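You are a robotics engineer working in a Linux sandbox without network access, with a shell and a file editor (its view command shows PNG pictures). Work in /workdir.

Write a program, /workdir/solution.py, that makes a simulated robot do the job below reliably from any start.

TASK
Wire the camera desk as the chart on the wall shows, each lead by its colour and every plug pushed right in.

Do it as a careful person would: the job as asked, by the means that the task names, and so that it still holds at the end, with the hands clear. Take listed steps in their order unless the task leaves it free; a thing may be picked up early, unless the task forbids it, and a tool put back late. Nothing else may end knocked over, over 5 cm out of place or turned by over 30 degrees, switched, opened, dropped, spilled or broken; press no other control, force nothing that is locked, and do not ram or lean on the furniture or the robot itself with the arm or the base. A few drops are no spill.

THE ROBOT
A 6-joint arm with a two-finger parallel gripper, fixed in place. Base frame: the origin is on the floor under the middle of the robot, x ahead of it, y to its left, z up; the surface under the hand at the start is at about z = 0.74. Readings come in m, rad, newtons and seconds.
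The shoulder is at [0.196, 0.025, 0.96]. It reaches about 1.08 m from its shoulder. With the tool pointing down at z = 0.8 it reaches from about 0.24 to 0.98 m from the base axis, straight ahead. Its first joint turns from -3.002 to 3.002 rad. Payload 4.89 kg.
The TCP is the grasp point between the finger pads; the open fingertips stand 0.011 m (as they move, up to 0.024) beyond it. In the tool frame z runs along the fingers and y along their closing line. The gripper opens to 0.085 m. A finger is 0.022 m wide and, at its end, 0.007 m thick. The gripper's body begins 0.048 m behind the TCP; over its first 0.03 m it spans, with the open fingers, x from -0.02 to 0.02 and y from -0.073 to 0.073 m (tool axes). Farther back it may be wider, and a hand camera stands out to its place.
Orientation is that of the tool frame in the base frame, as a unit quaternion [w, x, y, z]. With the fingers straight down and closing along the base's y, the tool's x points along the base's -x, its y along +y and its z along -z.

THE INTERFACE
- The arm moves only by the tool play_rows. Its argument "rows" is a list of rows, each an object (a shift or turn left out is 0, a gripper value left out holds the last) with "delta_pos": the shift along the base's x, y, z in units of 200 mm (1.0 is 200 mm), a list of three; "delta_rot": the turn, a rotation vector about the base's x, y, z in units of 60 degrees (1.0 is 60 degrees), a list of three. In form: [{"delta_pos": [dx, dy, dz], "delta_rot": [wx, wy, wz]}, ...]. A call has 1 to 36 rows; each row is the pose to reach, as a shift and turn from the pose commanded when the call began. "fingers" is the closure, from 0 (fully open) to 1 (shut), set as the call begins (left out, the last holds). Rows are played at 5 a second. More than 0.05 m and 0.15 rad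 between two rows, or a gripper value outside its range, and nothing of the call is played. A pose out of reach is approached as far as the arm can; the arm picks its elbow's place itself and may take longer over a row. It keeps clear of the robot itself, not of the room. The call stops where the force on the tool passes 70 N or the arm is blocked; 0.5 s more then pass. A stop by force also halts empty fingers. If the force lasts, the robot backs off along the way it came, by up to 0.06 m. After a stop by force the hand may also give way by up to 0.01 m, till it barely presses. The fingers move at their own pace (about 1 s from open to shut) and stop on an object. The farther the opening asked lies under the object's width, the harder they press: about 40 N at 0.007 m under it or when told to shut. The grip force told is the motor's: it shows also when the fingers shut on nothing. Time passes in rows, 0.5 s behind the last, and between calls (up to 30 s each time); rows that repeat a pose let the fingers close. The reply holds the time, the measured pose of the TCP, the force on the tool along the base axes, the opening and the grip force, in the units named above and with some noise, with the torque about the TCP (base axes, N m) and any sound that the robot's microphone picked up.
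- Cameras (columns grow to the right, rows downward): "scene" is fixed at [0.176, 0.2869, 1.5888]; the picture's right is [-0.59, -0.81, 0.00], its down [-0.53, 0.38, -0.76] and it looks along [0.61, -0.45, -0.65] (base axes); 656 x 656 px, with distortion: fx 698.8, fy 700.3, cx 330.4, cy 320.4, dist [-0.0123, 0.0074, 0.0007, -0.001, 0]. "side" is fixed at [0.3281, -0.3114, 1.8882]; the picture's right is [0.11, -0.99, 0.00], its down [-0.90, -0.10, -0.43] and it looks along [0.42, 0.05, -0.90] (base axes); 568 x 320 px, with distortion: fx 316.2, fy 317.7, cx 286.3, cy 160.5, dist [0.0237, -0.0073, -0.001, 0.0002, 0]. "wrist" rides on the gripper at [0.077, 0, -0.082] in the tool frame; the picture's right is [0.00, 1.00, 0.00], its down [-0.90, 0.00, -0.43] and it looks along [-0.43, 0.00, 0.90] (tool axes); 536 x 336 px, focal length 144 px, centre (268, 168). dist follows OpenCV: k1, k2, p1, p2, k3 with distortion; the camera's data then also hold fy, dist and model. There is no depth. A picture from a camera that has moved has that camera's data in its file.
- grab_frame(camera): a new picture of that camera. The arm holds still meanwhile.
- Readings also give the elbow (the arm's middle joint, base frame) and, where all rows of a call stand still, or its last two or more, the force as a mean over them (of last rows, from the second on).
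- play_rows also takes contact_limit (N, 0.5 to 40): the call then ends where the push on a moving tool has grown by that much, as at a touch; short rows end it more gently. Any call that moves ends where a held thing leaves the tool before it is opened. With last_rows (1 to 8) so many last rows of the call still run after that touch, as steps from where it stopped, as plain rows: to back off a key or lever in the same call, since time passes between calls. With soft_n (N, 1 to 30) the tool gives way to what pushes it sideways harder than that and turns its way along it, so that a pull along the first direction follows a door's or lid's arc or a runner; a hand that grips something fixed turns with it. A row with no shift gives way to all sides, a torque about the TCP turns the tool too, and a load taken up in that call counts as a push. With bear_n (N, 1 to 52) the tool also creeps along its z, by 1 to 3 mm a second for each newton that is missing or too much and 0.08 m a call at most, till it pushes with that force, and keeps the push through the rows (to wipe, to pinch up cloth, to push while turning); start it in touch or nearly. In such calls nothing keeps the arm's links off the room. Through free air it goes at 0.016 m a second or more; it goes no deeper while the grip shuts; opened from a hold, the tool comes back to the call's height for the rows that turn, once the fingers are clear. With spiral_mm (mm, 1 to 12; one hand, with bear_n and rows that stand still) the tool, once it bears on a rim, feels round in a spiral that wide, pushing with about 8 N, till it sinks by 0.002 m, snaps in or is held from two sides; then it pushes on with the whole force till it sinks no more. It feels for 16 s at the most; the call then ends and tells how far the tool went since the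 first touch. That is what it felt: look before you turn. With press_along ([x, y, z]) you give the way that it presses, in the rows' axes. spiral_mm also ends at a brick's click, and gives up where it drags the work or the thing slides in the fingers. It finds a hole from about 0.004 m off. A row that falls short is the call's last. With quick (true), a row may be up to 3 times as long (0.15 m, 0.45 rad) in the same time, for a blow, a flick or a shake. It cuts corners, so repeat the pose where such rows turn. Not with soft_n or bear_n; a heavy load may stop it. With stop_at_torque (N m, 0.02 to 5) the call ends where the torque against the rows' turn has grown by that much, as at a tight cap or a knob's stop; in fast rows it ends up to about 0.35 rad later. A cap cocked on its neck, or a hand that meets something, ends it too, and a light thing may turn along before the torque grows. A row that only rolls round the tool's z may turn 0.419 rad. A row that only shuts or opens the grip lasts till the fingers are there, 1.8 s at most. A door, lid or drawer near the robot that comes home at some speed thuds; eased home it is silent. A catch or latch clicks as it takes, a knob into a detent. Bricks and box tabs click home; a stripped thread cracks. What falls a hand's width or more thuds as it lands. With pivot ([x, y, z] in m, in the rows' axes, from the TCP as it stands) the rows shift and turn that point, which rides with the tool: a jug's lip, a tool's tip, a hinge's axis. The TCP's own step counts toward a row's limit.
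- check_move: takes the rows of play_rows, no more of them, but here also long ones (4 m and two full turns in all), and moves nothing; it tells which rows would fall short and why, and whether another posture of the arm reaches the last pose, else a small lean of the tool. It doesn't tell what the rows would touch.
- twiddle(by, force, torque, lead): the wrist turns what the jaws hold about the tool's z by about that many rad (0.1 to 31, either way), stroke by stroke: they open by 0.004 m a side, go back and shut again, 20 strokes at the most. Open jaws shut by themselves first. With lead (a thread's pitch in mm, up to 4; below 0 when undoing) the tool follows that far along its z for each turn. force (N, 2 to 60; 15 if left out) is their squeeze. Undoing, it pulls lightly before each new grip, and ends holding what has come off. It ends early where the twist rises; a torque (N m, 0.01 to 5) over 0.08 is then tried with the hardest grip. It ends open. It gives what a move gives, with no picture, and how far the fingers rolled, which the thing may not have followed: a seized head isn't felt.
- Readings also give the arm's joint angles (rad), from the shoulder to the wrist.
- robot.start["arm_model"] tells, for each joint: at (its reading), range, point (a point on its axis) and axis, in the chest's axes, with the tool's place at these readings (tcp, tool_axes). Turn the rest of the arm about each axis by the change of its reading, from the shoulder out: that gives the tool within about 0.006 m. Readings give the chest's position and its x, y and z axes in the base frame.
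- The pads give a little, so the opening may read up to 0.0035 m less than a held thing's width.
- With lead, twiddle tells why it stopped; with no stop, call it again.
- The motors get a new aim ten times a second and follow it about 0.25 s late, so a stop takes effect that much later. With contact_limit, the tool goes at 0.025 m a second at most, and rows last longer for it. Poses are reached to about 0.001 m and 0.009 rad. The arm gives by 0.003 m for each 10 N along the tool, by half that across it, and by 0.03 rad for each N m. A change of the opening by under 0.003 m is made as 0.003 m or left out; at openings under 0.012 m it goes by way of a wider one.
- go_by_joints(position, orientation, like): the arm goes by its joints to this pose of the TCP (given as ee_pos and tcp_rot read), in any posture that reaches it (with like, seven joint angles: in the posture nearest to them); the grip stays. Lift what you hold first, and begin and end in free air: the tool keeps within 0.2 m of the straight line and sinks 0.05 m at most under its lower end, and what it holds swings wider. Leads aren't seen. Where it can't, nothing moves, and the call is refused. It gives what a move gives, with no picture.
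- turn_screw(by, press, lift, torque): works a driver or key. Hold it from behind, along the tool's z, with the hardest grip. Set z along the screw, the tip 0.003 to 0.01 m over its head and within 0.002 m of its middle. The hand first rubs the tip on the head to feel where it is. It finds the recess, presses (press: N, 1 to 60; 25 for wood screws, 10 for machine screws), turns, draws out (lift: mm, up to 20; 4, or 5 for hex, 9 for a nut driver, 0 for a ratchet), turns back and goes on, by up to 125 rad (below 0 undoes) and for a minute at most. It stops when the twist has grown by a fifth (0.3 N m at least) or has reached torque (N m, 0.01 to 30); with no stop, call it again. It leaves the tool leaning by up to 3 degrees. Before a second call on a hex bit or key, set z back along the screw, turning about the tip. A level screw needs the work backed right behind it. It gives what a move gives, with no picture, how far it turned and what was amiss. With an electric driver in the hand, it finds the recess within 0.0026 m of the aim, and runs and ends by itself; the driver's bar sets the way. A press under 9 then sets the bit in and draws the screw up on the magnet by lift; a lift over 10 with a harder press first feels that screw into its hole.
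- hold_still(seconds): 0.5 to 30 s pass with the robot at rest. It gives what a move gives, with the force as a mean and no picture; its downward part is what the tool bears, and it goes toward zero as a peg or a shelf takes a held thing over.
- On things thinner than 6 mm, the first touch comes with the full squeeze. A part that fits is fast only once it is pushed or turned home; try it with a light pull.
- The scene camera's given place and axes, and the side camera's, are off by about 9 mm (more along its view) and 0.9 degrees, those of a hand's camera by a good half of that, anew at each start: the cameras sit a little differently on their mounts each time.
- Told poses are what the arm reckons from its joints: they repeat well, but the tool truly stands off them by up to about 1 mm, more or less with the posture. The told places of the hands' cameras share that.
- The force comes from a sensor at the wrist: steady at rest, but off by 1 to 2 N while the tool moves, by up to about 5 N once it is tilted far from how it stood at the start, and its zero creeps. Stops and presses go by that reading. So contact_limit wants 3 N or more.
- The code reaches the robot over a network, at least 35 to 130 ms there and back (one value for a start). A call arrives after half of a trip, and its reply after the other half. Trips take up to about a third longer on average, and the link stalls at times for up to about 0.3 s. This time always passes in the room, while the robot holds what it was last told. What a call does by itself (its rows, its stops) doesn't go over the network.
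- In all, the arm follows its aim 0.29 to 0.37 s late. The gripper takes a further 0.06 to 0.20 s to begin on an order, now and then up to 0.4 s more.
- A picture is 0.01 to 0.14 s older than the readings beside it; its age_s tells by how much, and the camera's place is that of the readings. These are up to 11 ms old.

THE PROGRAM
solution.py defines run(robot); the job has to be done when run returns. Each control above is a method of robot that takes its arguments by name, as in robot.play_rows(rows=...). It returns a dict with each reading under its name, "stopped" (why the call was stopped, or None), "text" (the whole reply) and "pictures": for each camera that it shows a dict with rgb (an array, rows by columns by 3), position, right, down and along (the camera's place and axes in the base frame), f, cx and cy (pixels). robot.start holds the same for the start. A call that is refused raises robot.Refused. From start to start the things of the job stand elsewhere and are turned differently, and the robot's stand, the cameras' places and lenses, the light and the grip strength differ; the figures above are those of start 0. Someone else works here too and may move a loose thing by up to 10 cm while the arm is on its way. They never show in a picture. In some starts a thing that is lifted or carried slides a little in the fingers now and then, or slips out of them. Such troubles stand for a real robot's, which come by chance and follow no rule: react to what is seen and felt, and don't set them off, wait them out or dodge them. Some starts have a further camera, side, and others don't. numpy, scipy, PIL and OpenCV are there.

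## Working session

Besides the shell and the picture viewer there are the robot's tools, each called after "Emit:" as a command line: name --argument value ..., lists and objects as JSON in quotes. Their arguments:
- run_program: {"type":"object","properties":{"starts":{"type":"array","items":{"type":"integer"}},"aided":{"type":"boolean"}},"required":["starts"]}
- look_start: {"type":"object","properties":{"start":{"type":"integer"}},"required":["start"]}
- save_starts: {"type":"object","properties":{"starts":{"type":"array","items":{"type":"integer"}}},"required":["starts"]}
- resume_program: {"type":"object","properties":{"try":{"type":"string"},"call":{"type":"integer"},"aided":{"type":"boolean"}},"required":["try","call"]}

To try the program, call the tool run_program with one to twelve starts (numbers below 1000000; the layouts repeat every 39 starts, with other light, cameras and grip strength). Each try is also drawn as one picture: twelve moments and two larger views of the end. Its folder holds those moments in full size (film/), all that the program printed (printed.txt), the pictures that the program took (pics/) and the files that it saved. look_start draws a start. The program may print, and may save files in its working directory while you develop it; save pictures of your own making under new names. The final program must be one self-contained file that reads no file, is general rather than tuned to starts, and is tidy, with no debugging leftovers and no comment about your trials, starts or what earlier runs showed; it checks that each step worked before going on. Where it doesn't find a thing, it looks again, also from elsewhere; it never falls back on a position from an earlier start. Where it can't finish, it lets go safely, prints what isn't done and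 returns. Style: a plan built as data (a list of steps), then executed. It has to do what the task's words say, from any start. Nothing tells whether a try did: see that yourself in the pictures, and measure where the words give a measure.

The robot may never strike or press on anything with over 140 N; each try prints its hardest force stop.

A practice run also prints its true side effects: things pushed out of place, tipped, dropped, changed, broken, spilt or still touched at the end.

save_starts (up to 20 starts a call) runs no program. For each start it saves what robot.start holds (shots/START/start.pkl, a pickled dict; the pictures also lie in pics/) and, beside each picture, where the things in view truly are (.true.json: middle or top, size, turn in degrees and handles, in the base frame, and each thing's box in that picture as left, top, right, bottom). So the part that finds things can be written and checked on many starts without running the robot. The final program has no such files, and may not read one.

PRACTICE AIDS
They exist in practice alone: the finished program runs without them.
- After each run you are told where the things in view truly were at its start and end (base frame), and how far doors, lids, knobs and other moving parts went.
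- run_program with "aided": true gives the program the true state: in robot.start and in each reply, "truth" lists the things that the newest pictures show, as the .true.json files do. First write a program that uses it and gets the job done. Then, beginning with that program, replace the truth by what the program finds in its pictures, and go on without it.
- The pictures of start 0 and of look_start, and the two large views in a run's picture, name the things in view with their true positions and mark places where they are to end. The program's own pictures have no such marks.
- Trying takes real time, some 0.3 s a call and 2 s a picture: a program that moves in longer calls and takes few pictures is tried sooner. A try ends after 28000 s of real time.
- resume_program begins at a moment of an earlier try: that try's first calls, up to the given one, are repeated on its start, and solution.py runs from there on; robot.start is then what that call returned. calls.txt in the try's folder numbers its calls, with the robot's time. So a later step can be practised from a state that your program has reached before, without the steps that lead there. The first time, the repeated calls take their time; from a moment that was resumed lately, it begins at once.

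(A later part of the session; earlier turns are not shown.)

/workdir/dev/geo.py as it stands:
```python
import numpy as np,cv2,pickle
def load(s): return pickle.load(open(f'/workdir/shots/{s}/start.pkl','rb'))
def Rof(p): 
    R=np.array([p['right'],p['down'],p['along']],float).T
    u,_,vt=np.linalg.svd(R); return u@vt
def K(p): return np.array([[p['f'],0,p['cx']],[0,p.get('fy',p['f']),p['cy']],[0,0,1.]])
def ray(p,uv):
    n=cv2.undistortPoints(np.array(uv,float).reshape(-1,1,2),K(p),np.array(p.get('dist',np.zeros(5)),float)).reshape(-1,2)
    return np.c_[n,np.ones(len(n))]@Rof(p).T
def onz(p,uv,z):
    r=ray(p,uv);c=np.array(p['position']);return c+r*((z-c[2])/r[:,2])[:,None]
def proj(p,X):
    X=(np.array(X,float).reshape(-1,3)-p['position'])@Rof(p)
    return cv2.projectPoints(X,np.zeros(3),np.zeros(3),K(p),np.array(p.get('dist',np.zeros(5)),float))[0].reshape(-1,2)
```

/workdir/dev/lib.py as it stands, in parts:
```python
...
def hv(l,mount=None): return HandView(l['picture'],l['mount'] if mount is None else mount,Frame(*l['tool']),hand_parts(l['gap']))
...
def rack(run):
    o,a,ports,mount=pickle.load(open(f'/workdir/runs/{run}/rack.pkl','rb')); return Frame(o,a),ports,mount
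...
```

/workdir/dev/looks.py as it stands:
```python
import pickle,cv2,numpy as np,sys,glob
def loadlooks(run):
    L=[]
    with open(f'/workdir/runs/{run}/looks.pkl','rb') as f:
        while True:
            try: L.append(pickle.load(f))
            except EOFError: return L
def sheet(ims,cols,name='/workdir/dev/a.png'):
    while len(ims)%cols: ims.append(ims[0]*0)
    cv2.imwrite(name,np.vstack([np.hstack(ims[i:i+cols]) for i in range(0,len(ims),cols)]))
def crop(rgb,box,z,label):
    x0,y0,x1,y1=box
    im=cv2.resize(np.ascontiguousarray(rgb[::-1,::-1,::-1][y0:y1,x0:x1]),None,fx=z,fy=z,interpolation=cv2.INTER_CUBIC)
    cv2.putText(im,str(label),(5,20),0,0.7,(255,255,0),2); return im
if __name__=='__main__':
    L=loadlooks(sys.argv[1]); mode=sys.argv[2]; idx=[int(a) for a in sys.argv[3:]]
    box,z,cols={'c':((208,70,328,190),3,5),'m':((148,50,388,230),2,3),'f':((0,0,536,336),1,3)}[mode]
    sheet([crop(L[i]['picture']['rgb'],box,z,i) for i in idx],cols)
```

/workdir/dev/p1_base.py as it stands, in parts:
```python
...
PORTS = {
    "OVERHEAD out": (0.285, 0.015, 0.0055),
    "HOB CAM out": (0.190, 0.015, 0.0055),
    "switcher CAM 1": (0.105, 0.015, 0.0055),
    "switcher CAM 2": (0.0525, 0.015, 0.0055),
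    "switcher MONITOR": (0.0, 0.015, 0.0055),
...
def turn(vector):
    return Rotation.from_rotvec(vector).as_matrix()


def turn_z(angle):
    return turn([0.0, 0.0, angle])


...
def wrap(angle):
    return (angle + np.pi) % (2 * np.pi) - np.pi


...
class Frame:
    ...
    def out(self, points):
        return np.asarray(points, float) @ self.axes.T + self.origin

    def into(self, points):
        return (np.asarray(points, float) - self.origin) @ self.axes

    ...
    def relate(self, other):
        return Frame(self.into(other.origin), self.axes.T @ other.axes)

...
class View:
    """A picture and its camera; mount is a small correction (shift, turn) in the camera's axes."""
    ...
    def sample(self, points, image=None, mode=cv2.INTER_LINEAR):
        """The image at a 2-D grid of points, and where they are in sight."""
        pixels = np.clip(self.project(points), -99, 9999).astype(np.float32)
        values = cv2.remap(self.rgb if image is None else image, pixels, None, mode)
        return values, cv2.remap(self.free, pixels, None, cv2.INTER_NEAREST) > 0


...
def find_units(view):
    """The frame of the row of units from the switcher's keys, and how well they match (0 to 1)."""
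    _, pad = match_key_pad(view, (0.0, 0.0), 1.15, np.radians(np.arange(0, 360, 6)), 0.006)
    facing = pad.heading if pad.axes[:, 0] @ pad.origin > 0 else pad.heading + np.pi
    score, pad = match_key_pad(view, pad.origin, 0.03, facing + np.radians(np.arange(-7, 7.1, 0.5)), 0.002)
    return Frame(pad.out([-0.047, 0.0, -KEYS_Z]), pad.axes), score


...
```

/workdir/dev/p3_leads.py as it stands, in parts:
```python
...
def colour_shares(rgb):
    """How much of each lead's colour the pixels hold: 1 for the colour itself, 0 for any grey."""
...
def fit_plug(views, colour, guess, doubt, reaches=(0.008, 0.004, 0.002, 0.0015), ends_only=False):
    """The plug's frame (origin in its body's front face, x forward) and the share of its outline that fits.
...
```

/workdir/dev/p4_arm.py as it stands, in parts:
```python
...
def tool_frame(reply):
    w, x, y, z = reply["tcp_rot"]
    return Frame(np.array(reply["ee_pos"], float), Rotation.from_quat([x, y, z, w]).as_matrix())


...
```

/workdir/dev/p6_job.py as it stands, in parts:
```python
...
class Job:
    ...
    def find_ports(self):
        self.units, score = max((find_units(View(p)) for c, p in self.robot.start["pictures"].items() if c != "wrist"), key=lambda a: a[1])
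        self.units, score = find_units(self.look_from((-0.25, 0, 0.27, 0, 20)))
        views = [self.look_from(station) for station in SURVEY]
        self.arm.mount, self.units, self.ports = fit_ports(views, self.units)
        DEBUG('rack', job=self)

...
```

View /workdir/dev/a.png

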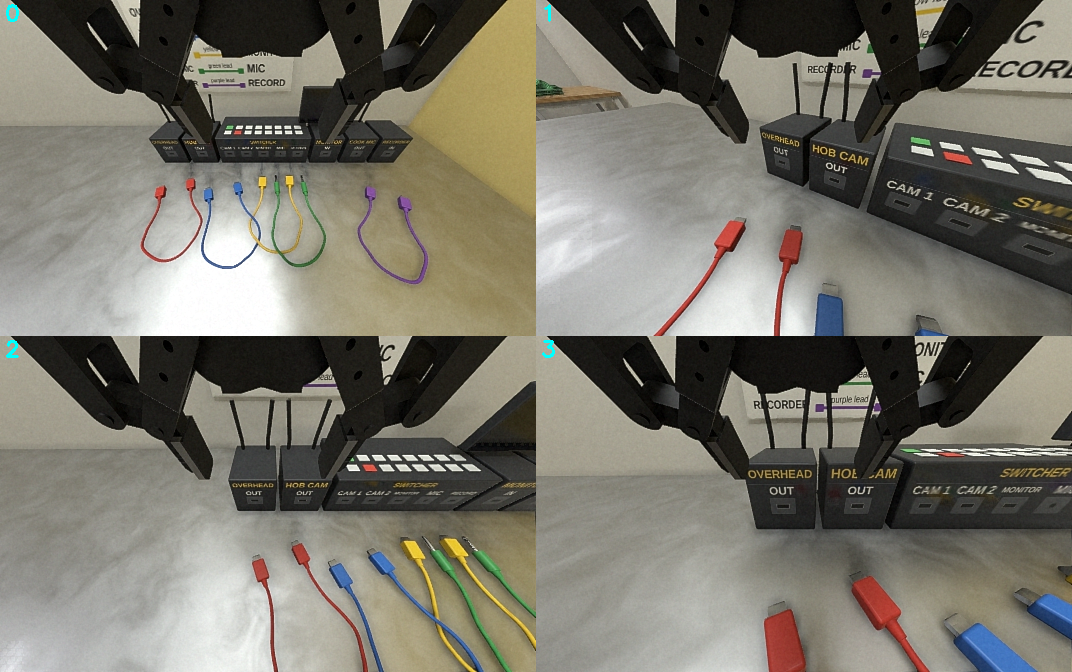

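View /workdir/shots/0/pics/000_scene.png

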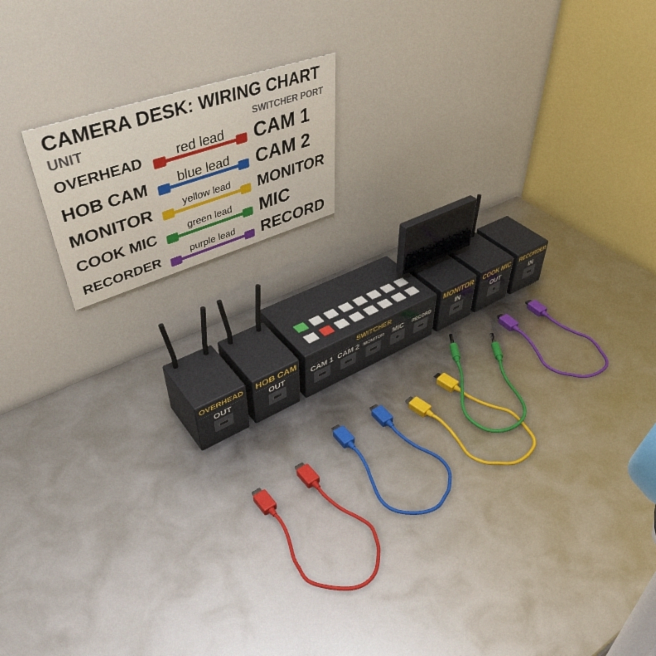

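```bash
cd /workdir/dev && python3 - <<'E'
import json
exec(open('lib.py').read())
from geo import load
d=json.load(open('/workdir/shots/0/pics/000_scene.true.json')); print(d.keys())
for t in d[[k for k in d if k!='time_s'][-1]]:
    s=str(t)
    if 'plug' not in s: print(s[:200])
# bars on a wall plane
import itertools
res=[]
for s in range(39):
    st=load(s); v=View(st['pictures']['scene'])
    U,sc=max((find_units(View(p)) for c,p in st['pictures'].items() if c!='wrist'),key=lambda a:a[1])
    ys=np.arange(0.6,-0.4,-0.002); zs=np.arange(0.55,0.11,-0.002)
    Y,Z=np.meshgrid(ys,zs); 
    row=[]
    for X in (0.17,):
        g=U.out(np.stack([np.full_like(Y,X),Y,Z],-1)); im,seen=v.sample(g)
        res.append(im[...,::-1].copy()); cv2.putText(res[-1],f'{s} {sc:.2f}',(5,20),0,0.6,(255,0,0),2)
sheet([cv2.resize(r,None,fx=0.5,fy=0.5,interpolation=cv2.INTER_AREA) for r in res],5)
E
```

```text
dict_keys(['time_s', 'things'])
{'name': 'red lead', 'centre': [0.597, -0.014, 0.743], 'corners': [[0.684, -0.048, 0.747], [0.682, 0.027, 0.747], [0.547, 0.021, 0.743], [0.549, -0.053, 0.743]], 'top_z': 0.747, 'box': [274, 487, 380,
{'name': 'blue lead', 'centre': [0.627, -0.17, 0.743], 'corners': [[0.713, -0.208, 0.747], [0.713, -0.133, 0.747], [0.584, -0.122, 0.742], [0.59, -0.219, 0.742]], 'top_z': 0.747, 'box': [353, 425, 451
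{'name': 'yellow lead', 'centre': [0.616, -0.328, 0.743], 'corners': [[0.708, -0.348, 0.747], [0.694, -0.274, 0.747], [0.557, -0.307, 0.742], [0.568, -0.374, 0.743]], 'top_z': 0.747, 'box': [431, 389,
{'name': 'green lead', 'centre': [0.665, -0.377, 0.748], 'corners': [[0.76, -0.392, 0.747], [0.643, -0.316, 0.75], [0.602, -0.38, 0.747], [0.719, -0.454, 0.747]], 'top_z': 0.753, 'box': [456, 360, 527
{'name': 'purple lead', 'centre': [0.67, -0.574, 0.743], 'corners': [[0.757, -0.539, 0.747], [0.617, -0.541, 0.742], [0.613, -0.609, 0.742], [0.756, -0.614, 0.747]], 'top_z': 0.747, 'box': [518, 315, 
```

View /workdir/dev/a.png

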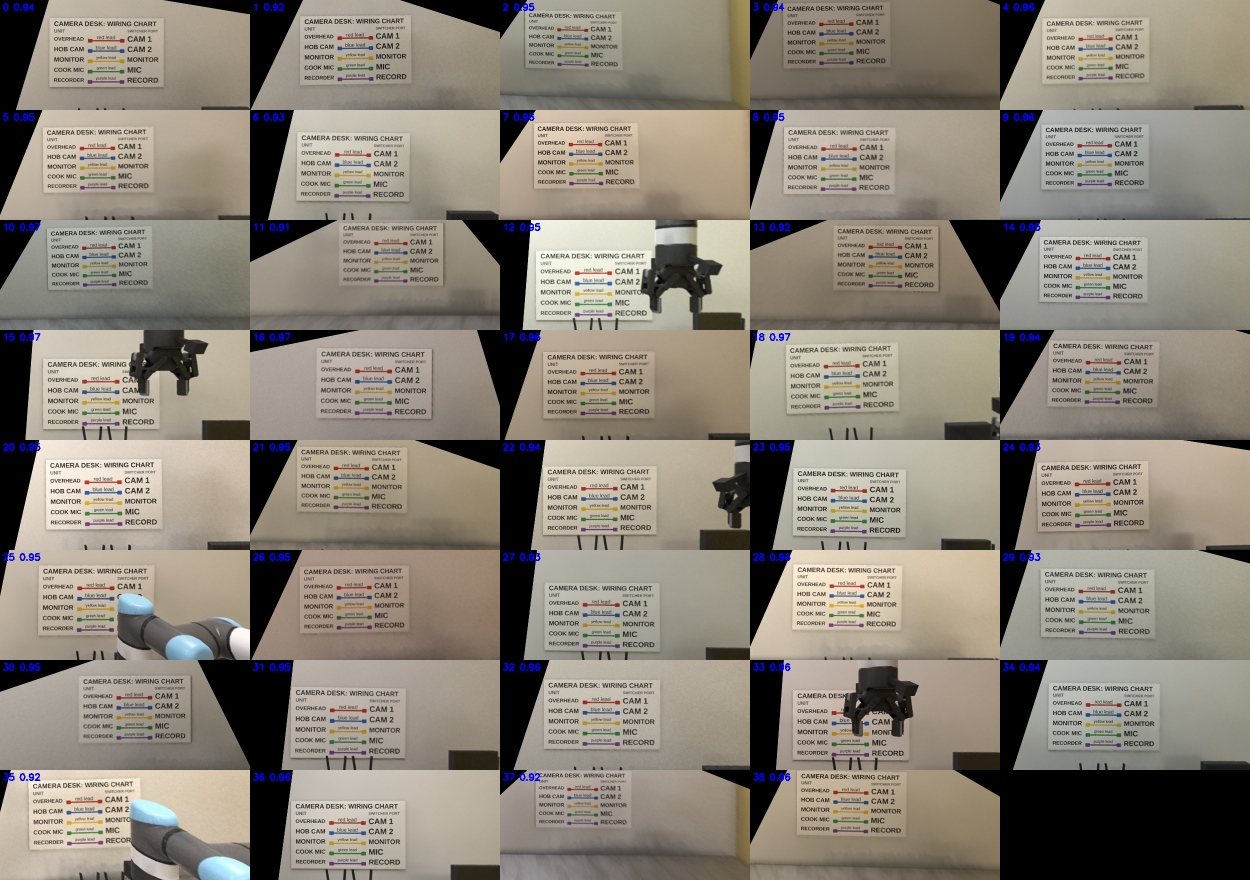

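```bash
cd /workdir/dev && python3 - <<'E'
exec(open('lib.py').read())
from geo import load
out={}
for s in range(39):
    st=load(s)
    r={c:find_units(View(p)) for c,p in st['pictures'].items()}
    U,sc=max((v for c,v in r.items() if c!='wrist'),key=lambda a:a[1])
    out[s]=(U.origin,U.axes)
    T=tool_frame(st)
    print(s,T.origin.round(2),'U',U.origin[:2].round(2),round(np.degrees(U.heading)),'inU',U.into(T.origin).round(2),round(np.degrees(wrap(T.heading+np.pi-U.heading))),' '.join(f'{c[:2]}{v[1]:.2f}' for c,v in r.items()), 'werr',round(np.linalg.norm(r['wrist'][0].origin-U.origin),2))
pickle.dump(out,open('units39.pkl','wb'))
E
```

```text
0 [ 0.28 -0.44  1.05] U [ 0.84 -0.27] -1 inU [-0.56 -0.18  0.31] 1 sc0.93 wr0.88 si0.94 werr 0.03
1 [ 0.4  -0.37  1.04] U [ 0.74 -0.32] 0 inU [-0.33 -0.06  0.3 ] 0 sc0.89 wr0.93 si0.92 werr 0.01
2 [ 0.56 -0.03  1.04] U [ 0.84 -0.28] 0 inU [-0.28  0.25  0.3 ] -1 sc0.91 wr0.60 si0.95 werr 0.49
3 [ 0.54 -0.23  1.11] U [ 0.84 -0.22] 0 inU [-0.3  -0.    0.37] -1 sc0.93 wr0.94 si0.94 werr 0.01
4 [ 0.55 -0.1   1.11] U [ 0.84 -0.18] 0 inU [-0.29  0.07  0.37] 1 sc0.94 wr0.96 si0.96 werr 0.01
5 [ 0.42 -0.48  1.09] U [ 0.85 -0.22] 0 inU [-0.42 -0.25  0.35] -1 sc0.91 wr0.61 si0.95 werr 0.0
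6 [ 0.38 -0.29  1.04] U [ 0.72 -0.18] -2 inU [-0.34 -0.11  0.3 ] 2 sc0.93 wr0.94 si0.92 werr 0.02
7 [ 0.59 -0.19  1.08] U [ 0.8  -0.24] 0 inU [-0.2   0.05  0.34] 1 sc0.90 wr0.96 si0.96 werr 0.02
8 [0.43 0.2  1.12] U [ 0.84 -0.21] 0 inU [-0.41  0.4   0.38] 1 sc0.95 wr0.61 si0.93 werr 0.65
9 [ 0.28 -0.38  1.1 ] U [ 0.73 -0.22] 0 inU [-0.45 -0.16  0.36] 1 sc0.92 wr0.94 si0.96 werr 0.03
10 [ 0.45 -0.46  1.09] U [ 0.84 -0.11] 0 inU [-0.39 -0.35  0.35] 0 sc0.85 wr0.60 si0.97 werr 0.21
11 [0.54 0.21 1.11] U [ 0.84 -0.27] 0 inU [-0.3   0.48  0.37] 1 sc0.91 wr0.92 si0.91 werr 0.01
12 [0.53 0.17 1.03] U [ 0.84 -0.13] 0 inU [-0.31  0.31  0.29] -1 sc0.94 wr0.50 si0.95 werr 0.79
13 [ 0.55 -0.1   1.11] U [ 0.77 -0.29] 0 inU [-0.22  0.19  0.37] -1 sc0.91 wr0.60 si0.92 werr 0.53
14 [ 0.46 -0.14  1.08] U [ 0.79 -0.17] 0 inU [-0.33  0.03  0.34] 0 sc0.90 wr0.95 si0.95 werr 0.01
15 [0.56 0.18 1.08] U [ 0.85 -0.17] 0 inU [-0.29  0.34  0.34] 1 sc0.95 wr0.70 si0.97 werr 0.04
16 [ 0.32 -0.42  1.09] U [ 0.85 -0.23] 0 inU [-0.53 -0.19  0.35] -1 sc0.92 wr0.72 si0.97 werr 0.03
17 [ 0.29 -0.35  1.03] U [ 0.79 -0.18] 0 inU [-0.5  -0.17  0.29] 0 sc0.94 wr0.62 si0.96 werr 0.36
18 [ 0.55 -0.08  1.11] U [ 0.83 -0.16] 0 inU [-0.28  0.08  0.37] 0 sc0.94 wr0.96 si0.97 werr 0.01
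19 [ 0.39 -0.41  1.02] U [ 0.75 -0.25] 0 inU [-0.36 -0.16  0.28] 1 sc0.94 wr0.43 si0.93 werr 0.56
20 [ 0.43 -0.36  1.09] U [ 0.79 -0.12] 0 inU [-0.35 -0.24  0.35] 0 sc0.92 wr0.59 si0.95 werr 0.58
21 [ 0.32 -0.31  1.11] U [ 0.8  -0.34] 0 inU [-0.48  0.03  0.37] 0 sc0.93 wr0.74 si0.95 werr 0.02
22 [0.22 0.49 1.02] U [0.26 0.7 ] 90 inU [-0.22  0.05  0.28] -90 sc0.93 wr0.89 si0.94 werr 0.01
23 [ 0.5  -0.31  1.05] U [ 0.82 -0.22] 0 inU [-0.32 -0.08  0.31] -1 sc0.84 wr0.97 si0.95 werr 0.02
24 [ 0.33 -0.42  1.03] U [ 0.76 -0.32] 0 inU [-0.43 -0.1   0.29] 0 sc0.91 wr0.32 si0.93 werr 0.67
25 [0.45 0.22 1.04] U [ 0.75 -0.17] 0 inU [-0.31  0.39  0.3 ] 0 sc0.58 wr0.66 si0.95 werr 0.76
26 [ 0.36 -0.35  1.03] U [ 0.73 -0.21] 0 inU [-0.37 -0.14  0.29] 0 sc0.92 wr0.93 si0.95 werr 0.03
27 [ 0.25 -0.47  1.06] U [ 0.83 -0.27] 0 inU [-0.59 -0.19  0.32] -1 sc0.84 wr0.57 si0.93 werr 0.69
28 [ 0.26 -0.35  1.12] U [ 0.78 -0.17] 0 inU [-0.52 -0.19  0.38] 1 sc0.93 wr0.45 si0.96 werr 0.8
29 [ 0.28 -0.34  1.09] U [ 0.74 -0.22] 0 inU [-0.46 -0.12  0.35] 0 sc0.91 wr0.47 si0.93 werr 0.72
30 [0.54 0.06 1.11] U [ 0.74 -0.31] 0 inU [-0.21  0.36  0.37] 1 sc0.91 wr0.94 si0.95 werr 0.02
31 [ 0.38 -0.45  1.04] U [ 0.81 -0.22] -2 inU [-0.42 -0.25  0.3 ] 2 sc0.95 wr0.80 si0.94 werr 0.01
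32 [ 0.42 -0.45  1.06] U [ 0.8  -0.22] 0 inU [-0.38 -0.22  0.32] -1 sc0.93 wr0.63 si0.96 werr 0.75
33 [0.55 0.28 1.06] U [ 0.85 -0.17] 0 inU [-0.3   0.45  0.32] -1 sc0.92 wr0.82 si0.96 werr 0.02
34 [ 0.4  -0.16  1.1 ] U [ 0.78 -0.21] 0 inU [-0.38  0.05  0.36] 0 sc0.92 wr0.94 si0.94 werr 0.02
35 [0.5  0.13 1.11] U [ 0.74 -0.33] 0 inU [-0.23  0.46  0.37] 0 sc0.61 wr0.93 si0.92 werr 0.01
36 [ 0.43 -0.3   1.11] U [ 0.78 -0.27] 1 inU [-0.35 -0.03  0.37] -1 sc0.93 wr0.96 si0.96 werr 0.02
37 [ 0.5  -0.17  1.04] U [ 0.75 -0.28] 1 inU [-0.24  0.11  0.3 ] -1 sc0.92 wr0.81 si0.83 werr 0.04
38 [ 0.45 -0.19  1.07] U [ 0.84 -0.16] 0 inU [-0.39 -0.03  0.33] -1 sc0.90 wr0.90 si0.96 werr 0.01
```

```bash
cd /workdir/dev && cat >> p3_leads.py <<'E'


# ---------------------------------------------------------------- reading the chart

def read_chart(view, units):
    """The colours of the chart's bars from top to bottom, or None if they are not all seen."""
    step = 0.002
    y, z = np.meshgrid(np.arange(0.6, -0.3, -step), np.arange(0.65, 0.11, -step))
    wall, seen = view.sample(units.out(np.stack([np.full_like(y, 0.17), y, z], -1)))
    paper = cv2.medianBlur(wall, 21).astype(np.float32)
    wall = 220 * wall / (paper + 1) * seen[..., None]
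    bars = []
    for colour, share in colour_shares(wall).items():
        line = cv2.blur(np.minimum(share, 0.5), (35, 3))
        strength = line - np.maximum(np.roll(line, 6, 0), np.roll(line, -6, 0))
        strength = cv2.blur(strength, (25, 1))
        row, column = np.unravel_index(strength.argmax(), strength.shape)
        bars.append((row, column, strength.max(), colour))
    rows, columns, strengths, colours = zip(*sorted(bars))
    gaps = np.diff(rows)
    DEBUG('chart', gaps=list(gaps), columns=np.ptp(columns), strengths=[round(float(s), 2) for s in strengths])
    stacked = np.ptp(columns) * step < 0.05 and gaps.min() * step > 0.02 and gaps.max() < 1.4 * gaps.min()
    return list(colours) if stacked and min(strengths) > 0.08 else None
E
python3 - <<'E'
exec(open('lib.py').read())
from geo import load
Us=pickle.load(open('units39.pkl','rb'))
def DEBUG(kind,**k): global last; last=k
for s in range(39):
    st=load(s); U=Frame(*Us[s]); o=[]
    for c in ('scene','side'):
        r=read_chart(View(st['pictures'][c]),U)
        o.append(('OK' if r==['red','blue','yellow','green','purple'] else r,[int(g) for g in last['gaps']],int(last['columns']),min(last['strengths'])))
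    print(s,o[0],o[1][0])
E
```

```text
0 (None, [1, 1, 0, 1], 11, 0.0) None
1 (None, [18, 1, 1, 0], 394, 0.0) None
2 (None, [122, 6, 6, 0], 437, 0.0) None
3 (None, [1, 3, 6, 28], 251, 0.01) None
4 (None, [97, 2, 0, 3], 31, 0.0) None
5 (None, [29, 81, 10, 23], 235, 0.0) None
6 (None, [0, 2, 239, 4], 394, 0.01) None
7 (None, [95, 42, 12, 8], 391, 0.0) None
8 (None, [7, 1, 5, 41], 260, 0.0) None
9 (None, [73, 9, 1, 21], 96, 0.0) None
10 (None, [41, 35, 17, 12], 203, 0.0) None
11 (None, [16, 85, 9, 3], 294, 0.0) None
12 (None, [11, 0, 91, 25], 97, 0.0) None
13 (None, [28, 10, 6, 16], 82, 0.0) None
14 (None, [80, 5, 36, 2], 209, 0.0) None
15 (None, [19, 8, 28, 4], 28, 0.0) None
16 (None, [1, 0, 1, 1], 4, 0.02) None
17 (None, [154, 3, 2, 2], 108, 0.0) None
18 (None, [0, 4, 16, 2], 86, 0.01) None
19 (None, [124, 1, 1, 1], 151, 0.0) None
20 (None, [4, 2, 0, 5], 1, 0.0) None
21 (None, [6, 9, 33, 5], 421, 0.0) None
22 (None, [0, 0, 0, 3], 10, 0.01) None
23 (None, [0, 0, 5, 222], 320, 0.01) None
24 (None, [1, 1, 1, 0], 3, 0.01) None
25 (None, [53, 86, 57, 0], 357, 0.0) None
26 (None, [39, 5, 1, 1], 449, 0.0) None
27 (None, [1, 0, 0, 231], 365, 0.02) None
28 (None, [46, 0, 0, 0], 430, 0.0) None
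29 (None, [86, 16, 26, 2], 206, 0.0) None
30 (None, [6, 97, 17, 0], 394, 0.0) None
31 (None, [2, 1, 1, 1], 7, 0.01) None
32 (None, [0, 4, 1, 0], 427, 0.01) None
33 (None, [6, 4, 19, 37], 124, 0.0) None
34 (None, [5, 1, 2, 1], 14, 0.01) None
35 (None, [50, 4, 2, 4], 163, 0.0) None
36 (None, [0, 3, 0, 222], 294, 0.0) None
37 (None, [19, 86, 6, 5], 360, 0.0) None
38 (None, [5, 50, 12, 5], 116, 0.0) None
```

```bash
cd /workdir/dev && sed -i 's|    wall = 220 \* wall / (paper + 1) \* seen\[..., None\]|    wall = wall / (paper + 1) * 220 * seen[..., None]|' p3_leads.py && cat > t15.py <<'E'
exec(open('lib.py').read())
from geo import load
Us=pickle.load(open('units39.pkl','rb'))
def DEBUG(kind,**k): global last; last=k
for s in range(39):
    st=load(s); U=Frame(*Us[s]); o=[]
    for c in ('scene','side'):
        r=read_chart(View(st['pictures'][c]),U)
        o.append(('OK' if r==['red','blue','yellow','green','purple'] else r,[int(g) for g in last['gaps']],int(last['columns']),min(last['strengths'])))
    print(s,*o[0],o[1][0],end=' || ')
E
python3 t15.py
```

```text
0 OK [21, 20, 21, 20] 2 0.49 None || 1 OK [20, 21, 20, 21] 10 0.47 None || 2 OK [17, 17, 18, 17] 8 0.43 None || 3 OK [19, 20, 19, 19] 12 0.47 None || 4 OK [19, 20, 20, 19] 14 0.44 None || 5 OK [20, 20, 19, 20] 15 0.46 None || 6 OK [20, 21, 20, 20] 11 0.47 None || 7 OK [19, 19, 20, 20] 8 0.45 OK || 8 OK [20, 20, 20, 20] 10 0.46 OK || 9 OK [19, 20, 19, 19] 7 0.49 None || 10 OK [19, 18, 19, 18] 12 0.46 None || 11 OK [18, 19, 19, 18] 2 0.39 OK || 12 OK [21, 21, 20, 21] 9 0.45 None || 13 OK [19, 20, 19, 19] 12 0.46 None || 14 OK [19, 20, 19, 19] 8 0.46 None || 15 OK [21, 21, 21, 21] 4 0.5 None || 16 OK [21, 21, 21, 21] 8 0.46 OK || 17 OK [19, 20, 20, 20] 14 0.46 None || 18 OK [20, 21, 21, 20] 15 0.45 OK || 19 OK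 [20, 20, 19, 20] 14 0.46 None || 20 OK [21, 21, 21, 21] 3 0.5 None || 21 OK [19, 20, 19, 19] 14 0.46 OK || 22 OK [20, 21, 20, 21] 12 0.48 None || 23 OK [20, 21, 20, 20] 15 0.49 None || 24 OK [21, 20, 21, 20] 10 0.48 None || 25 OK [21, 21, 21, 20] 3 0.49 None || 26 OK [20, 20, 20, 19] 14 0.44 None || 27 OK [20, 20, 21, 20] 18 0.47 OK || 28 OK [20, 19, 20, 19] 14 0.47 None || 29 OK [20, 21, 20, 21] 13 0.48 None || 30 OK [20, 20, 20, 20] 8 0.47 None || 31 OK [21, 21, 21, 21] 12 0.48 None || 32 OK [21, 21, 21, 20] 10 0.46 None || 33 None [21, 20, 21, 21] 28 0.29 None || 34 OK [20, 20, 20, 20] 7 0.48 None || 35 OK [21, 21, 20, 21] 17 0.46 None || 36 OK [20, 20, 21, 20] 10 0.46 None || 37 OK [17, 17, 17, 17] 7 0.37 OK || 38 OK [19, 19, 20, 19] 10 0.44 OK || 
```

```bash
cd /workdir/dev && sed -i 's/np.ptp(columns) \* step < 0.05/np.ptp(columns) * step < 0.07/' p3_leads.py && cat > t16.py <<'E'
exec(open('lib.py').read())
import re
def truef(t):
    R = turn_z(np.radians(t['yaw'] + 90)) @ turn([0, -np.radians(t['tilt'] - 90), 0])
    return Frame(np.array(t['centre']) + R[:, 0] * (0.084 - t['size'][2]) / 2, R)
WC={'OVERHEAD out':'red','switcher CAM 1':'red','HOB CAM out':'blue','switcher CAM 2':'blue','MONITOR in':'yellow','switcher MONITOR':'yellow','COOK MIC out':'green','switcher MIC':'green','RECORDER in':'purple','switcher RECORD':'purple'}
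for run in sys.argv[1:]:
    U,ports,mount=rack(run); L=loadlooks(run)
    desks=[(int(a),int(b)) for a,b in re.findall(r'desk \d+ (\d+) views, look (\d+)',open(f'../runs/{run}/debug.txt').read())]
    done=set()
    for n,last in desks:
        idx=[i for i in range(last-n+1,last+1) if L[i]['gap']>0.08]
        if last in done: continue
        done.add(last)
        views=None
        for port,c in WC.items():
            seat=Frame(ports[port],U.axes)
            ts=[truef(t) for t in L[last]['truth'] if t['name']==c+' plug']
            ts=[t for t in ts if np.linalg.norm(t.origin-seat.origin)<0.01]
            if not ts: continue
            views=views or [hv(L[i]) for i in idx]
            ys=[U.into(v.camera.origin)[1] for v in views]
            if not min(ys)-0.03<PORTS[port][0]<max(ys)+0.03: continue
            p,f=fit_plug(views,c,seat,np.array([0.004,0.004,0.002,0.01 if c=='green' else 0.1,0.1,0.2]))
            r,t=seat.relate(p),seat.relate(ts[0])
            print(run[4:],last,len(idx),port[-10:],'seen',(r.origin*1000).round(1),round(np.degrees(r.heading),1),round(np.degrees(r.pitch),1),'f',round(f,2),'true',(t.origin*1000).round(1),round(np.degrees(t.heading),1),round(np.degrees(t.pitch),1))
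E
python3 t16.py 009_start2 009_start7 | cut -c1-150
```

```text
start2 26 5 ERHEAD out seen [0.6 0.1 1. ] 0.9 -1.9 f 0.88 true [-0.1 -0.3 -1.2] -0.0 -1.0
start2 27 5 ERHEAD out seen [0.7 0.2 1.3] 0.6 0.6 f 0.93 true [-0.1 -0.3 -1.2] -0.0 -1.0
start2 35 5 ERHEAD out seen [1.2 0.2 1.1] -0.2 2.4 f 0.89 true [-0.1 -0.1 -0.9] 1.0 0.0
start2 35 5 cher CAM 1 seen [0.7 0.1 0.8] -0.2 -0.9 f 0.8 true [-0.2 -0.3 -1.2] -0.0 -1.0
start2 36 6 ERHEAD out seen [1.2 0.2 1.1] 0.1 2.3 f 0.9 true [-0.1 -0.1 -0.9] 1.0 0.0
start2 36 6 cher CAM 1 seen [0.6 0.1 0.9] -0.3 -0.5 f 0.8 true [-0.2 -0.3 -1.2] -0.0 -1.0
start2 44 5 ERHEAD out seen [ 1.2 -0.2  1. ] -1.0 2.8 f 0.87 true [-0.1 -0.1 -0.9] 1.0 0.0
start2 44 5 cher CAM 1 seen [ 0.8 -0.1  0.5] -0.4 -2.3 f 0.79 true [-0.2 -0.3 -1.2] -0.0 -1.0
start2 44 5 cher CAM 2 seen [0.6 0.4 1.3] 1.7 -2.1 f 0.84 true [-0.2 -0.8 -0.8] -0.0 -3.0
start2 49 10 ERHEAD out seen [ 1.2 -0.3  1.2] -1.1 3.2 f 0.89 true [-0.1 -0.1 -0.9] 1.0 0.0
start2 49 10 cher CAM 1 seen [0.8 0.  0.6] 0.4 -1.9 f 0.8 true [-0.2 -0.3 -1.2] -0.0 -1.0
start2 49 10 cher CAM 2 seen [0.6 0.4 1.5] 1.3 -1.6 f 0.84 true [-0.2 -0.8 -0.8] -0.0 -3.0
start2 55 5 ERHEAD out seen [ 1.  -0.5  1.1] -0.9 3.0 f 0.86 true [-0.1 -0.1 -0.9] 1.0 0.0
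start2 55 5 cher CAM 1 seen [ 0.7 -0.1  0.7] -0.1 -2.0 f 0.81 true [-0.2 -0.3 -0.9] -0.0 0.0
start2 55 5 cher CAM 2 seen [0.5 0.4 1.6] 2.1 -1.1 f 0.79 true [-0.2 -0.6 -0.5] 1.0 -2.0
start2 56 5 ERHEAD out seen [1.1 0.  0.8] 1.1 2.1 f 0.87 true [-0.1 -0.1 -0.9] 1.0 0.0
start2 56 5 cher CAM 1 seen [ 0.6 -0.1  1. ] 0.0 1.0 f 0.76 true [-0.2 -0.3 -0.9] -0.0 0.0
start2 56 5 cher CAM 2 seen [0.6 0.2 1.5] 1.6 0.1 f 0.79 true [-0.2 -0.6 -0.5] 1.0 -2.0
start2 64 5 cher CAM 2 seen [ 0.3 -0.1  1.7] -1.4 1.2 f 0.77 true [-0.2 -0.8 -0.5] -0.0 -2.0
start2 66 6 cher CAM 1 seen [ 0.3 -0.3  1.2] -2.1 1.5 f 0.78 true [-0.2 -0.6 -0.9] -1.0 0.0
start2 66 6 OB CAM out seen [0.8 0.3 1.4] -1.2 1.9 f 0.78 true [-0.2 -0.3 -0.9] -0.0 0.0
start2 66 6 cher CAM 2 seen [0.  0.2 1.5] 0.9 -0.5 f 0.82 true [-0.2 -0.8 -0.5] -0.0 -2.0
start2 74 5 cher CAM 1 seen [ 0.5 -0.2  0.9] -2.4 2.1 f 0.8 true [-0.2 -0.6 -0.9] -1.0 0.0
start2 74 5 cher CAM 2 seen [ 0.1 -0.   1.5] -3.0 1.4 f 0.7 true [-0.2 -0.4 -1.2] -2.0 -1.0
start2 74 5 er MONITOR seen [ 0.1 -0.1  0.9] 0.3 -0.5 f 0.95 true [-0.2 -0.4 -0.9] -0.0 0.0
start2 82 5 MONITOR in seen [ 0.6 -0.   0.8] -2.0 -0.3 f 0.93 true [-0.4 -0.6 -0.9] -1.0 0.0
start2 84 6 cher CAM 1 seen [ 0.4 -0.1  1.3] -1.2 1.3 f 0.82 true [-0.2 -0.6 -0.9] -1.0 0.0
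start2 84 6 cher CAM 2 seen [ 0.1 -0.4  1.8] 1.3 0.2 f 0.8 true [-0.2 -0.3 -1.2] 2.0 -1.0
start2 84 6 MONITOR in seen [-0.1  0.1  1.1] -1.3 0.5 f 0.93 true [-0.4 -0.6 -0.9] -1.0 0.0
start2 84 6 er MONITOR seen [0.1 0.  0.8] -0.1 -0.3 f 0.91 true [-0.2 -0.7 -0.9] -1.0 0.0
start2 92 5 cher CAM 2 seen [ 0.2 -0.5  2.1] -1.0 2.7 f 0.72 true [-0.2 -0.3 -1.2] 2.0 -1.0
start2 92 5 MONITOR in seen [ 0.  -0.   0.7] -1.6 0.1 f 0.91 true [-0.4 -0.6 -0.9] -1.0 0.0
start2 92 5 er MONITOR seen [ 0.3 -0.1  1. ] -0.8 1.4 f 0.88 true [-0.2 -0.7 -0.9] -1.0 0.0
start2 92 5 itcher MIC seen [0.6 0.  1.4] -1.0 1.0 f 0.93 true [ 0.2 -0.9 -0.9] -0.0 0.0
start2 100 5 MONITOR in seen [-3.5 -1.1  0.7] 15.8 -1.1 f 0.86 true [-3.  -2.  -0.9] 15.0 0.0
start2 100 5 OK MIC out seen [0.4 0.3 0.7] -0.3 -1.0 f 0.93 true [ 0.2 -0.4 -1.1] -0.0 0.0
start2 101 6 MONITOR in seen [-3.6 -1.1  0.9] 16.1 0.6 f 0.9 true [-3.  -2.  -0.9] 15.0 0.0
start2 101 6 OK MIC out seen [0.4 0.3 0.7] -0.3 -1.0 f 0.93 true [ 0.2 -0.4 -1.1] -0.0 0.0
start2 109 5 MONITOR in seen [-3.3 -1.   0.7] 16.4 -0.3 f 0.87 true [-3.  -2.  -0.9] 15.0 0.0
start2 109 5 OK MIC out seen [0.7 0.4 0.8] -0.2 -1.7 f 0.95 true [ 0.2 -0.4 -1.1] -0.0 0.0
start7 32 5 OB CAM out seen [0.5 0.5 1.8] -0.2 1.5 f 0.9 true [-0.3  0.  -0.9] 0.0 0.0
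start7 33 5 OB CAM out seen [0.8 0.3 1.5] -1.1 0.5 f 0.84 true [-0.3  0.  -0.9] 0.0 0.0
start7 41 5 OB CAM out seen [0.4 0.7 2. ] -0.2 2.6 f 0.89 true [-0.3  0.  -0.9] 0.0 0.0
start7 41 5 cher CAM 2 seen [ 0.7 -0.2  1. ] -0.9 0.2 f 0.82 true [-0.3 -0.6 -1.2] 0.0 -1.0
start7 48 12 OB CAM out seen [0.6 0.6 1.8] -0.4 2.3 f 0.83 true [-0.3  0.  -0.9] 0.0 0.0
start7 48 12 cher CAM 2 seen [0.7 0.5 1.8] 0.7 1.6 f 0.8 true [-0.3 -0.6 -1.2] 0.0 -1.0
start7 54 5 OB CAM out seen [1.  0.5 1.8] -0.6 2.2 f 0.85 true [-0.3  0.  -0.9] 0.0 0.0
start7 54 5 cher CAM 2 seen [1.2 0.7 1.4] 1.5 0.5 f 0.83 true [-0.3 -0.6 -1.2] 0.0 -1.0
start7 61 12 OB CAM out seen [0.7 0.5 1.8] -0.6 2.4 f 0.82 true [-0.3  0.  -0.9] 0.0 0.0
start7 61 12 cher CAM 2 seen [0.6 0.5 1.6] 0.7 1.2 f 0.83 true [-0.3 -0.6 -1.2] 0.0 -1.0
start7 69 5 ERHEAD out seen [0.3 0.4 1.5] 2.5 0.5 f 0.72 true [-0.6 -0.2 -1.1] 0.0 -1.0
start7 69 5 OB CAM out seen [0.7 0.6 2. ] 0.1 2.2 f 0.88 true [-0.3  0.  -0.9] 0.0 0.0
start7 69 5 cher CAM 2 seen [0.6 0.  1.4] -0.2 0.6 f 0.85 true [-0.3 -0.6 -1.2] 0.0 -1.0
start7 75 10 ERHEAD out seen [ 0.9 -0.1  1.6] -1.1 2.9 f 0.69 true [-0.6 -0.2 -1.1] 0.0 -1.0
start7 75 10 OB CAM out seen [0.7 0.3 2. ] -1.1 3.0 f 0.83 true [-0.3  0.  -0.9] 0.0 0.0
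start7 75 10 cher CAM 2 seen [0.8 0.8 2. ] 1.6 1.1 f 0.8 true [-0.3 -0.6 -1.2] 0.0 -1.0
start7 81 5 ERHEAD out seen [1.  0.2 1.5] -0.4 1.8 f 0.76 true [-0.6 -0.2 -1.1] 0.0 -1.0
start7 81 5 OB CAM out seen [1.1 0.4 1.5] -0.4 0.8 f 0.87 true [-0.3  0.  -0.9] 0.0 0.0
start7 81 5 cher CAM 2 seen [1.3 0.5 1.2] 0.7 -0.5 f 0.82 true [-0.3 -0.6 -0.9] 0.0 0.0
start7 86 10 ERHEAD out seen [0.9 0.  1.5] -1.9 3.1 f 0.72 true [-0.6 -0.2 -1.1] 0.0 -1.0
start7 86 10 OB CAM out seen [1.  0.4 1.6] -0.6 1.1 f 0.84 true [-0.3  0.  -0.9] 0.0 0.0
start7 86 10 cher CAM 2 seen [1.1 0.7 1.7] 1.0 0.4 f 0.82 true [-0.3 -0.6 -0.9] 0.0 0.0
start7 92 5 ERHEAD out seen [0.7 0.7 1.2] 1.5 1.8 f 0.71 true [-0.6 -0.5 -0.8] -1.0 0.0
start7 92 5 OB CAM out seen [0.9 0.5 1.7] -0.8 1.8 f 0.84 true [-0.3  0.  -0.9] 0.0 0.0
start7 92 5 cher CAM 2 seen [1.1 0.7 1.1] 1.0 0.3 f 0.84 true [-0.3 -0.9 -0.9] -1.0 0.0
start7 104 12 ERHEAD out seen [ 0.8 -0.2  1.8] -2.5 4.1 f 0.73 true [-0.6 -0.5 -0.8] -1.0 0.0
start7 104 12 OB CAM out seen [0.6 0.2 2.1] -1.6 2.7 f 0.82 true [-0.3  0.  -0.9] 0.0 0.0
start7 104 12 cher CAM 2 seen [0.6 0.7 2.1] 0.4 1.6 f 0.8 true [-0.3 -0.9 -0.9] -1.0 0.0
start7 106 10 ERHEAD out seen [0.1 0.5 1.4] 0.9 0.4 f 0.74 true [-0.6 -0.5 -0.8] -1.0 0.0
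start7 106 10 OB CAM out seen [0.3 0.6 2.2] -0.2 2.5 f 0.9 true [-0.3  0.  -0.9] 0.0 0.0
start7 106 10 cher CAM 2 seen [0.5 0.1 1.5] -1.0 1.6 f 0.83 true [-0.3 -0.9 -0.9] -1.0 0.0
start7 114 5 cher CAM 2 seen [0.7 0.2 1.6] -2.3 2.4 f 0.67 true [-0.3 -0.9 -0.9] -1.0 0.0
start7 117 6 ERHEAD out seen [0.5 0.6 1. ] 3.0 0.8 f 0.75 true [-0.6  0.1 -0.8] 1.0 0.0
start7 117 6 cher CAM 1 seen [0.3 0.5 1. ] 1.8 0.8 f 0.68 true [-0.2 -0.1 -0.9] 0.0 0.0
start7 117 6 OB CAM out seen [1.  0.4 1.3] -0.3 1.4 f 0.82 true [-0.3  0.  -0.9] 0.0 0.0
start7 117 6 cher CAM 2 seen [0.5 0.4 1.2] 0.1 0.4 f 0.73 true [-0.3 -0.9 -0.9] -1.0 0.0
start7 125 5 cher CAM 1 seen [0.3 0.4 1.1] -1.8 0.2 f 0.65 true [-0.2 -0.1 -0.9] 0.0 0.0
start7 125 5 OB CAM out seen [ 0.6 -0.   2.4] -2.7 3.8 f 0.81 true [-0.3  0.  -0.9] 0.0 0.0
start7 125 5 cher CAM 2 seen [0.6 0.7 2.6] 0.4 2.2 f 0.84 true [-0.3 -0.9 -0.9] -1.0 0.0
start7 133 5 MONITOR in seen [ 0.4 -0.1  0.4] -1.5 -1.9 f 0.84 true [-0.3 -0.4 -0.8] -1.0 0.0
start7 134 6 MONITOR in seen [ 0.3 -0.1  0.6] -1.5 -0.7 f 0.83 true [-0.3 -0.4 -0.8] -1.0 0.0
start7 142 5 MONITOR in seen [ 0.7 -0.   0.5] -1.9 -0.2 f 0.87 true [-0.3 -0.4 -0.8] -1.0 0.0
start7 142 5 OK MIC out seen [1.2 0.4 0.8] 1.1 -0.7 f 0.92 true [ 0.4 -0.1 -0.8] 0.0 0.0
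start7 147 10 MONITOR in seen [ 0.7 -0.1  0.5] -2.2 -0.2 f 0.86 true [-0.3 -0.4 -0.8] -1.0 0.0
start7 147 10 OK MIC out seen [0.9 0.5 0.9] 1.0 -0.3 f 0.91 true [ 0.4 -0.1 -0.8] 0.0 0.0
start7 153 5 MONITOR in seen [ 0.4 -0.1  0.7] -2.0 -1.0 f 0.84 true [-0.3 -0.4 -0.8] -1.0 0.0
start7 153 5 OK MIC out seen [1.2 0.5 0.9] 0.9 -1.2 f 0.86 true [ 0.4 -0.1 -0.8] 0.0 0.0
start7 154 5 cher CAM 2 seen [ 1.  -0.1  1.9] -3.5 3.3 f 0.73 true [-0.3 -0.9 -0.9] -1.0 0.0
start7 154 5 MONITOR in seen [-0.2  0.   1. ] -0.8 1.6 f 0.87 true [-0.3 -0.4 -0.8] -1.0 0.0
start7 154 5 er MONITOR seen [-0.1  0.4  1.1] 2.4 0.0 f 0.83 true [-0.3 -1.1 -0.9] 0.0 0.0
start7 154 5 OK MIC out seen [0.9 0.6 1.1] 1.5 -0.3 f 0.89 true [ 0.4 -0.1 -0.8] 0.0 0.0
start7 162 5 MONITOR in seen [0.3 0.  1.4] -2.8 3.6 f 0.77 true [-0.3 -0.4 -0.8] -1.0 0.0
start7 162 5 OK MIC out seen [1.2 0.6 0.7] 0.2 -1.3 f 0.92 true [ 0.4 -0.1 -0.8] 0.0 0.0
start7 169 12 MONITOR in seen [0.  0.2 1.1] -1.6 1.7 f 0.81 true [-0.3 -0.4 -0.8] -1.0 0.0
start7 169 12 OK MIC out seen [1.  0.8 0.8] 0.6 0.1 f 0.92 true [ 0.4 -0.1 -0.8] 0.0 0.0
start7 177 5 MONITOR in seen [1.  0.4 0.5] -3.4 2.3 f 0.84 true [-0.3 -0.4 -0.8] -1.0 0.0
start7 177 5 OK MIC out seen [1.1 0.6 0.8] 0.4 -0.2 f 0.93 true [ 0.4 -0.1 -0.8] 0.0 0.0
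start7 185 5 MONITOR in seen [0.9 0.2 0.8] -2.5 2.3 f 0.86 true [-0.3 -0.4 -0.8] -1.0 0.0
start7 185 5 OK MIC out seen [1.2 0.6 0.4] 0.5 -0.7 f 0.94 true [ 0.4 -0.1 -0.8] 0.0 0.0
```

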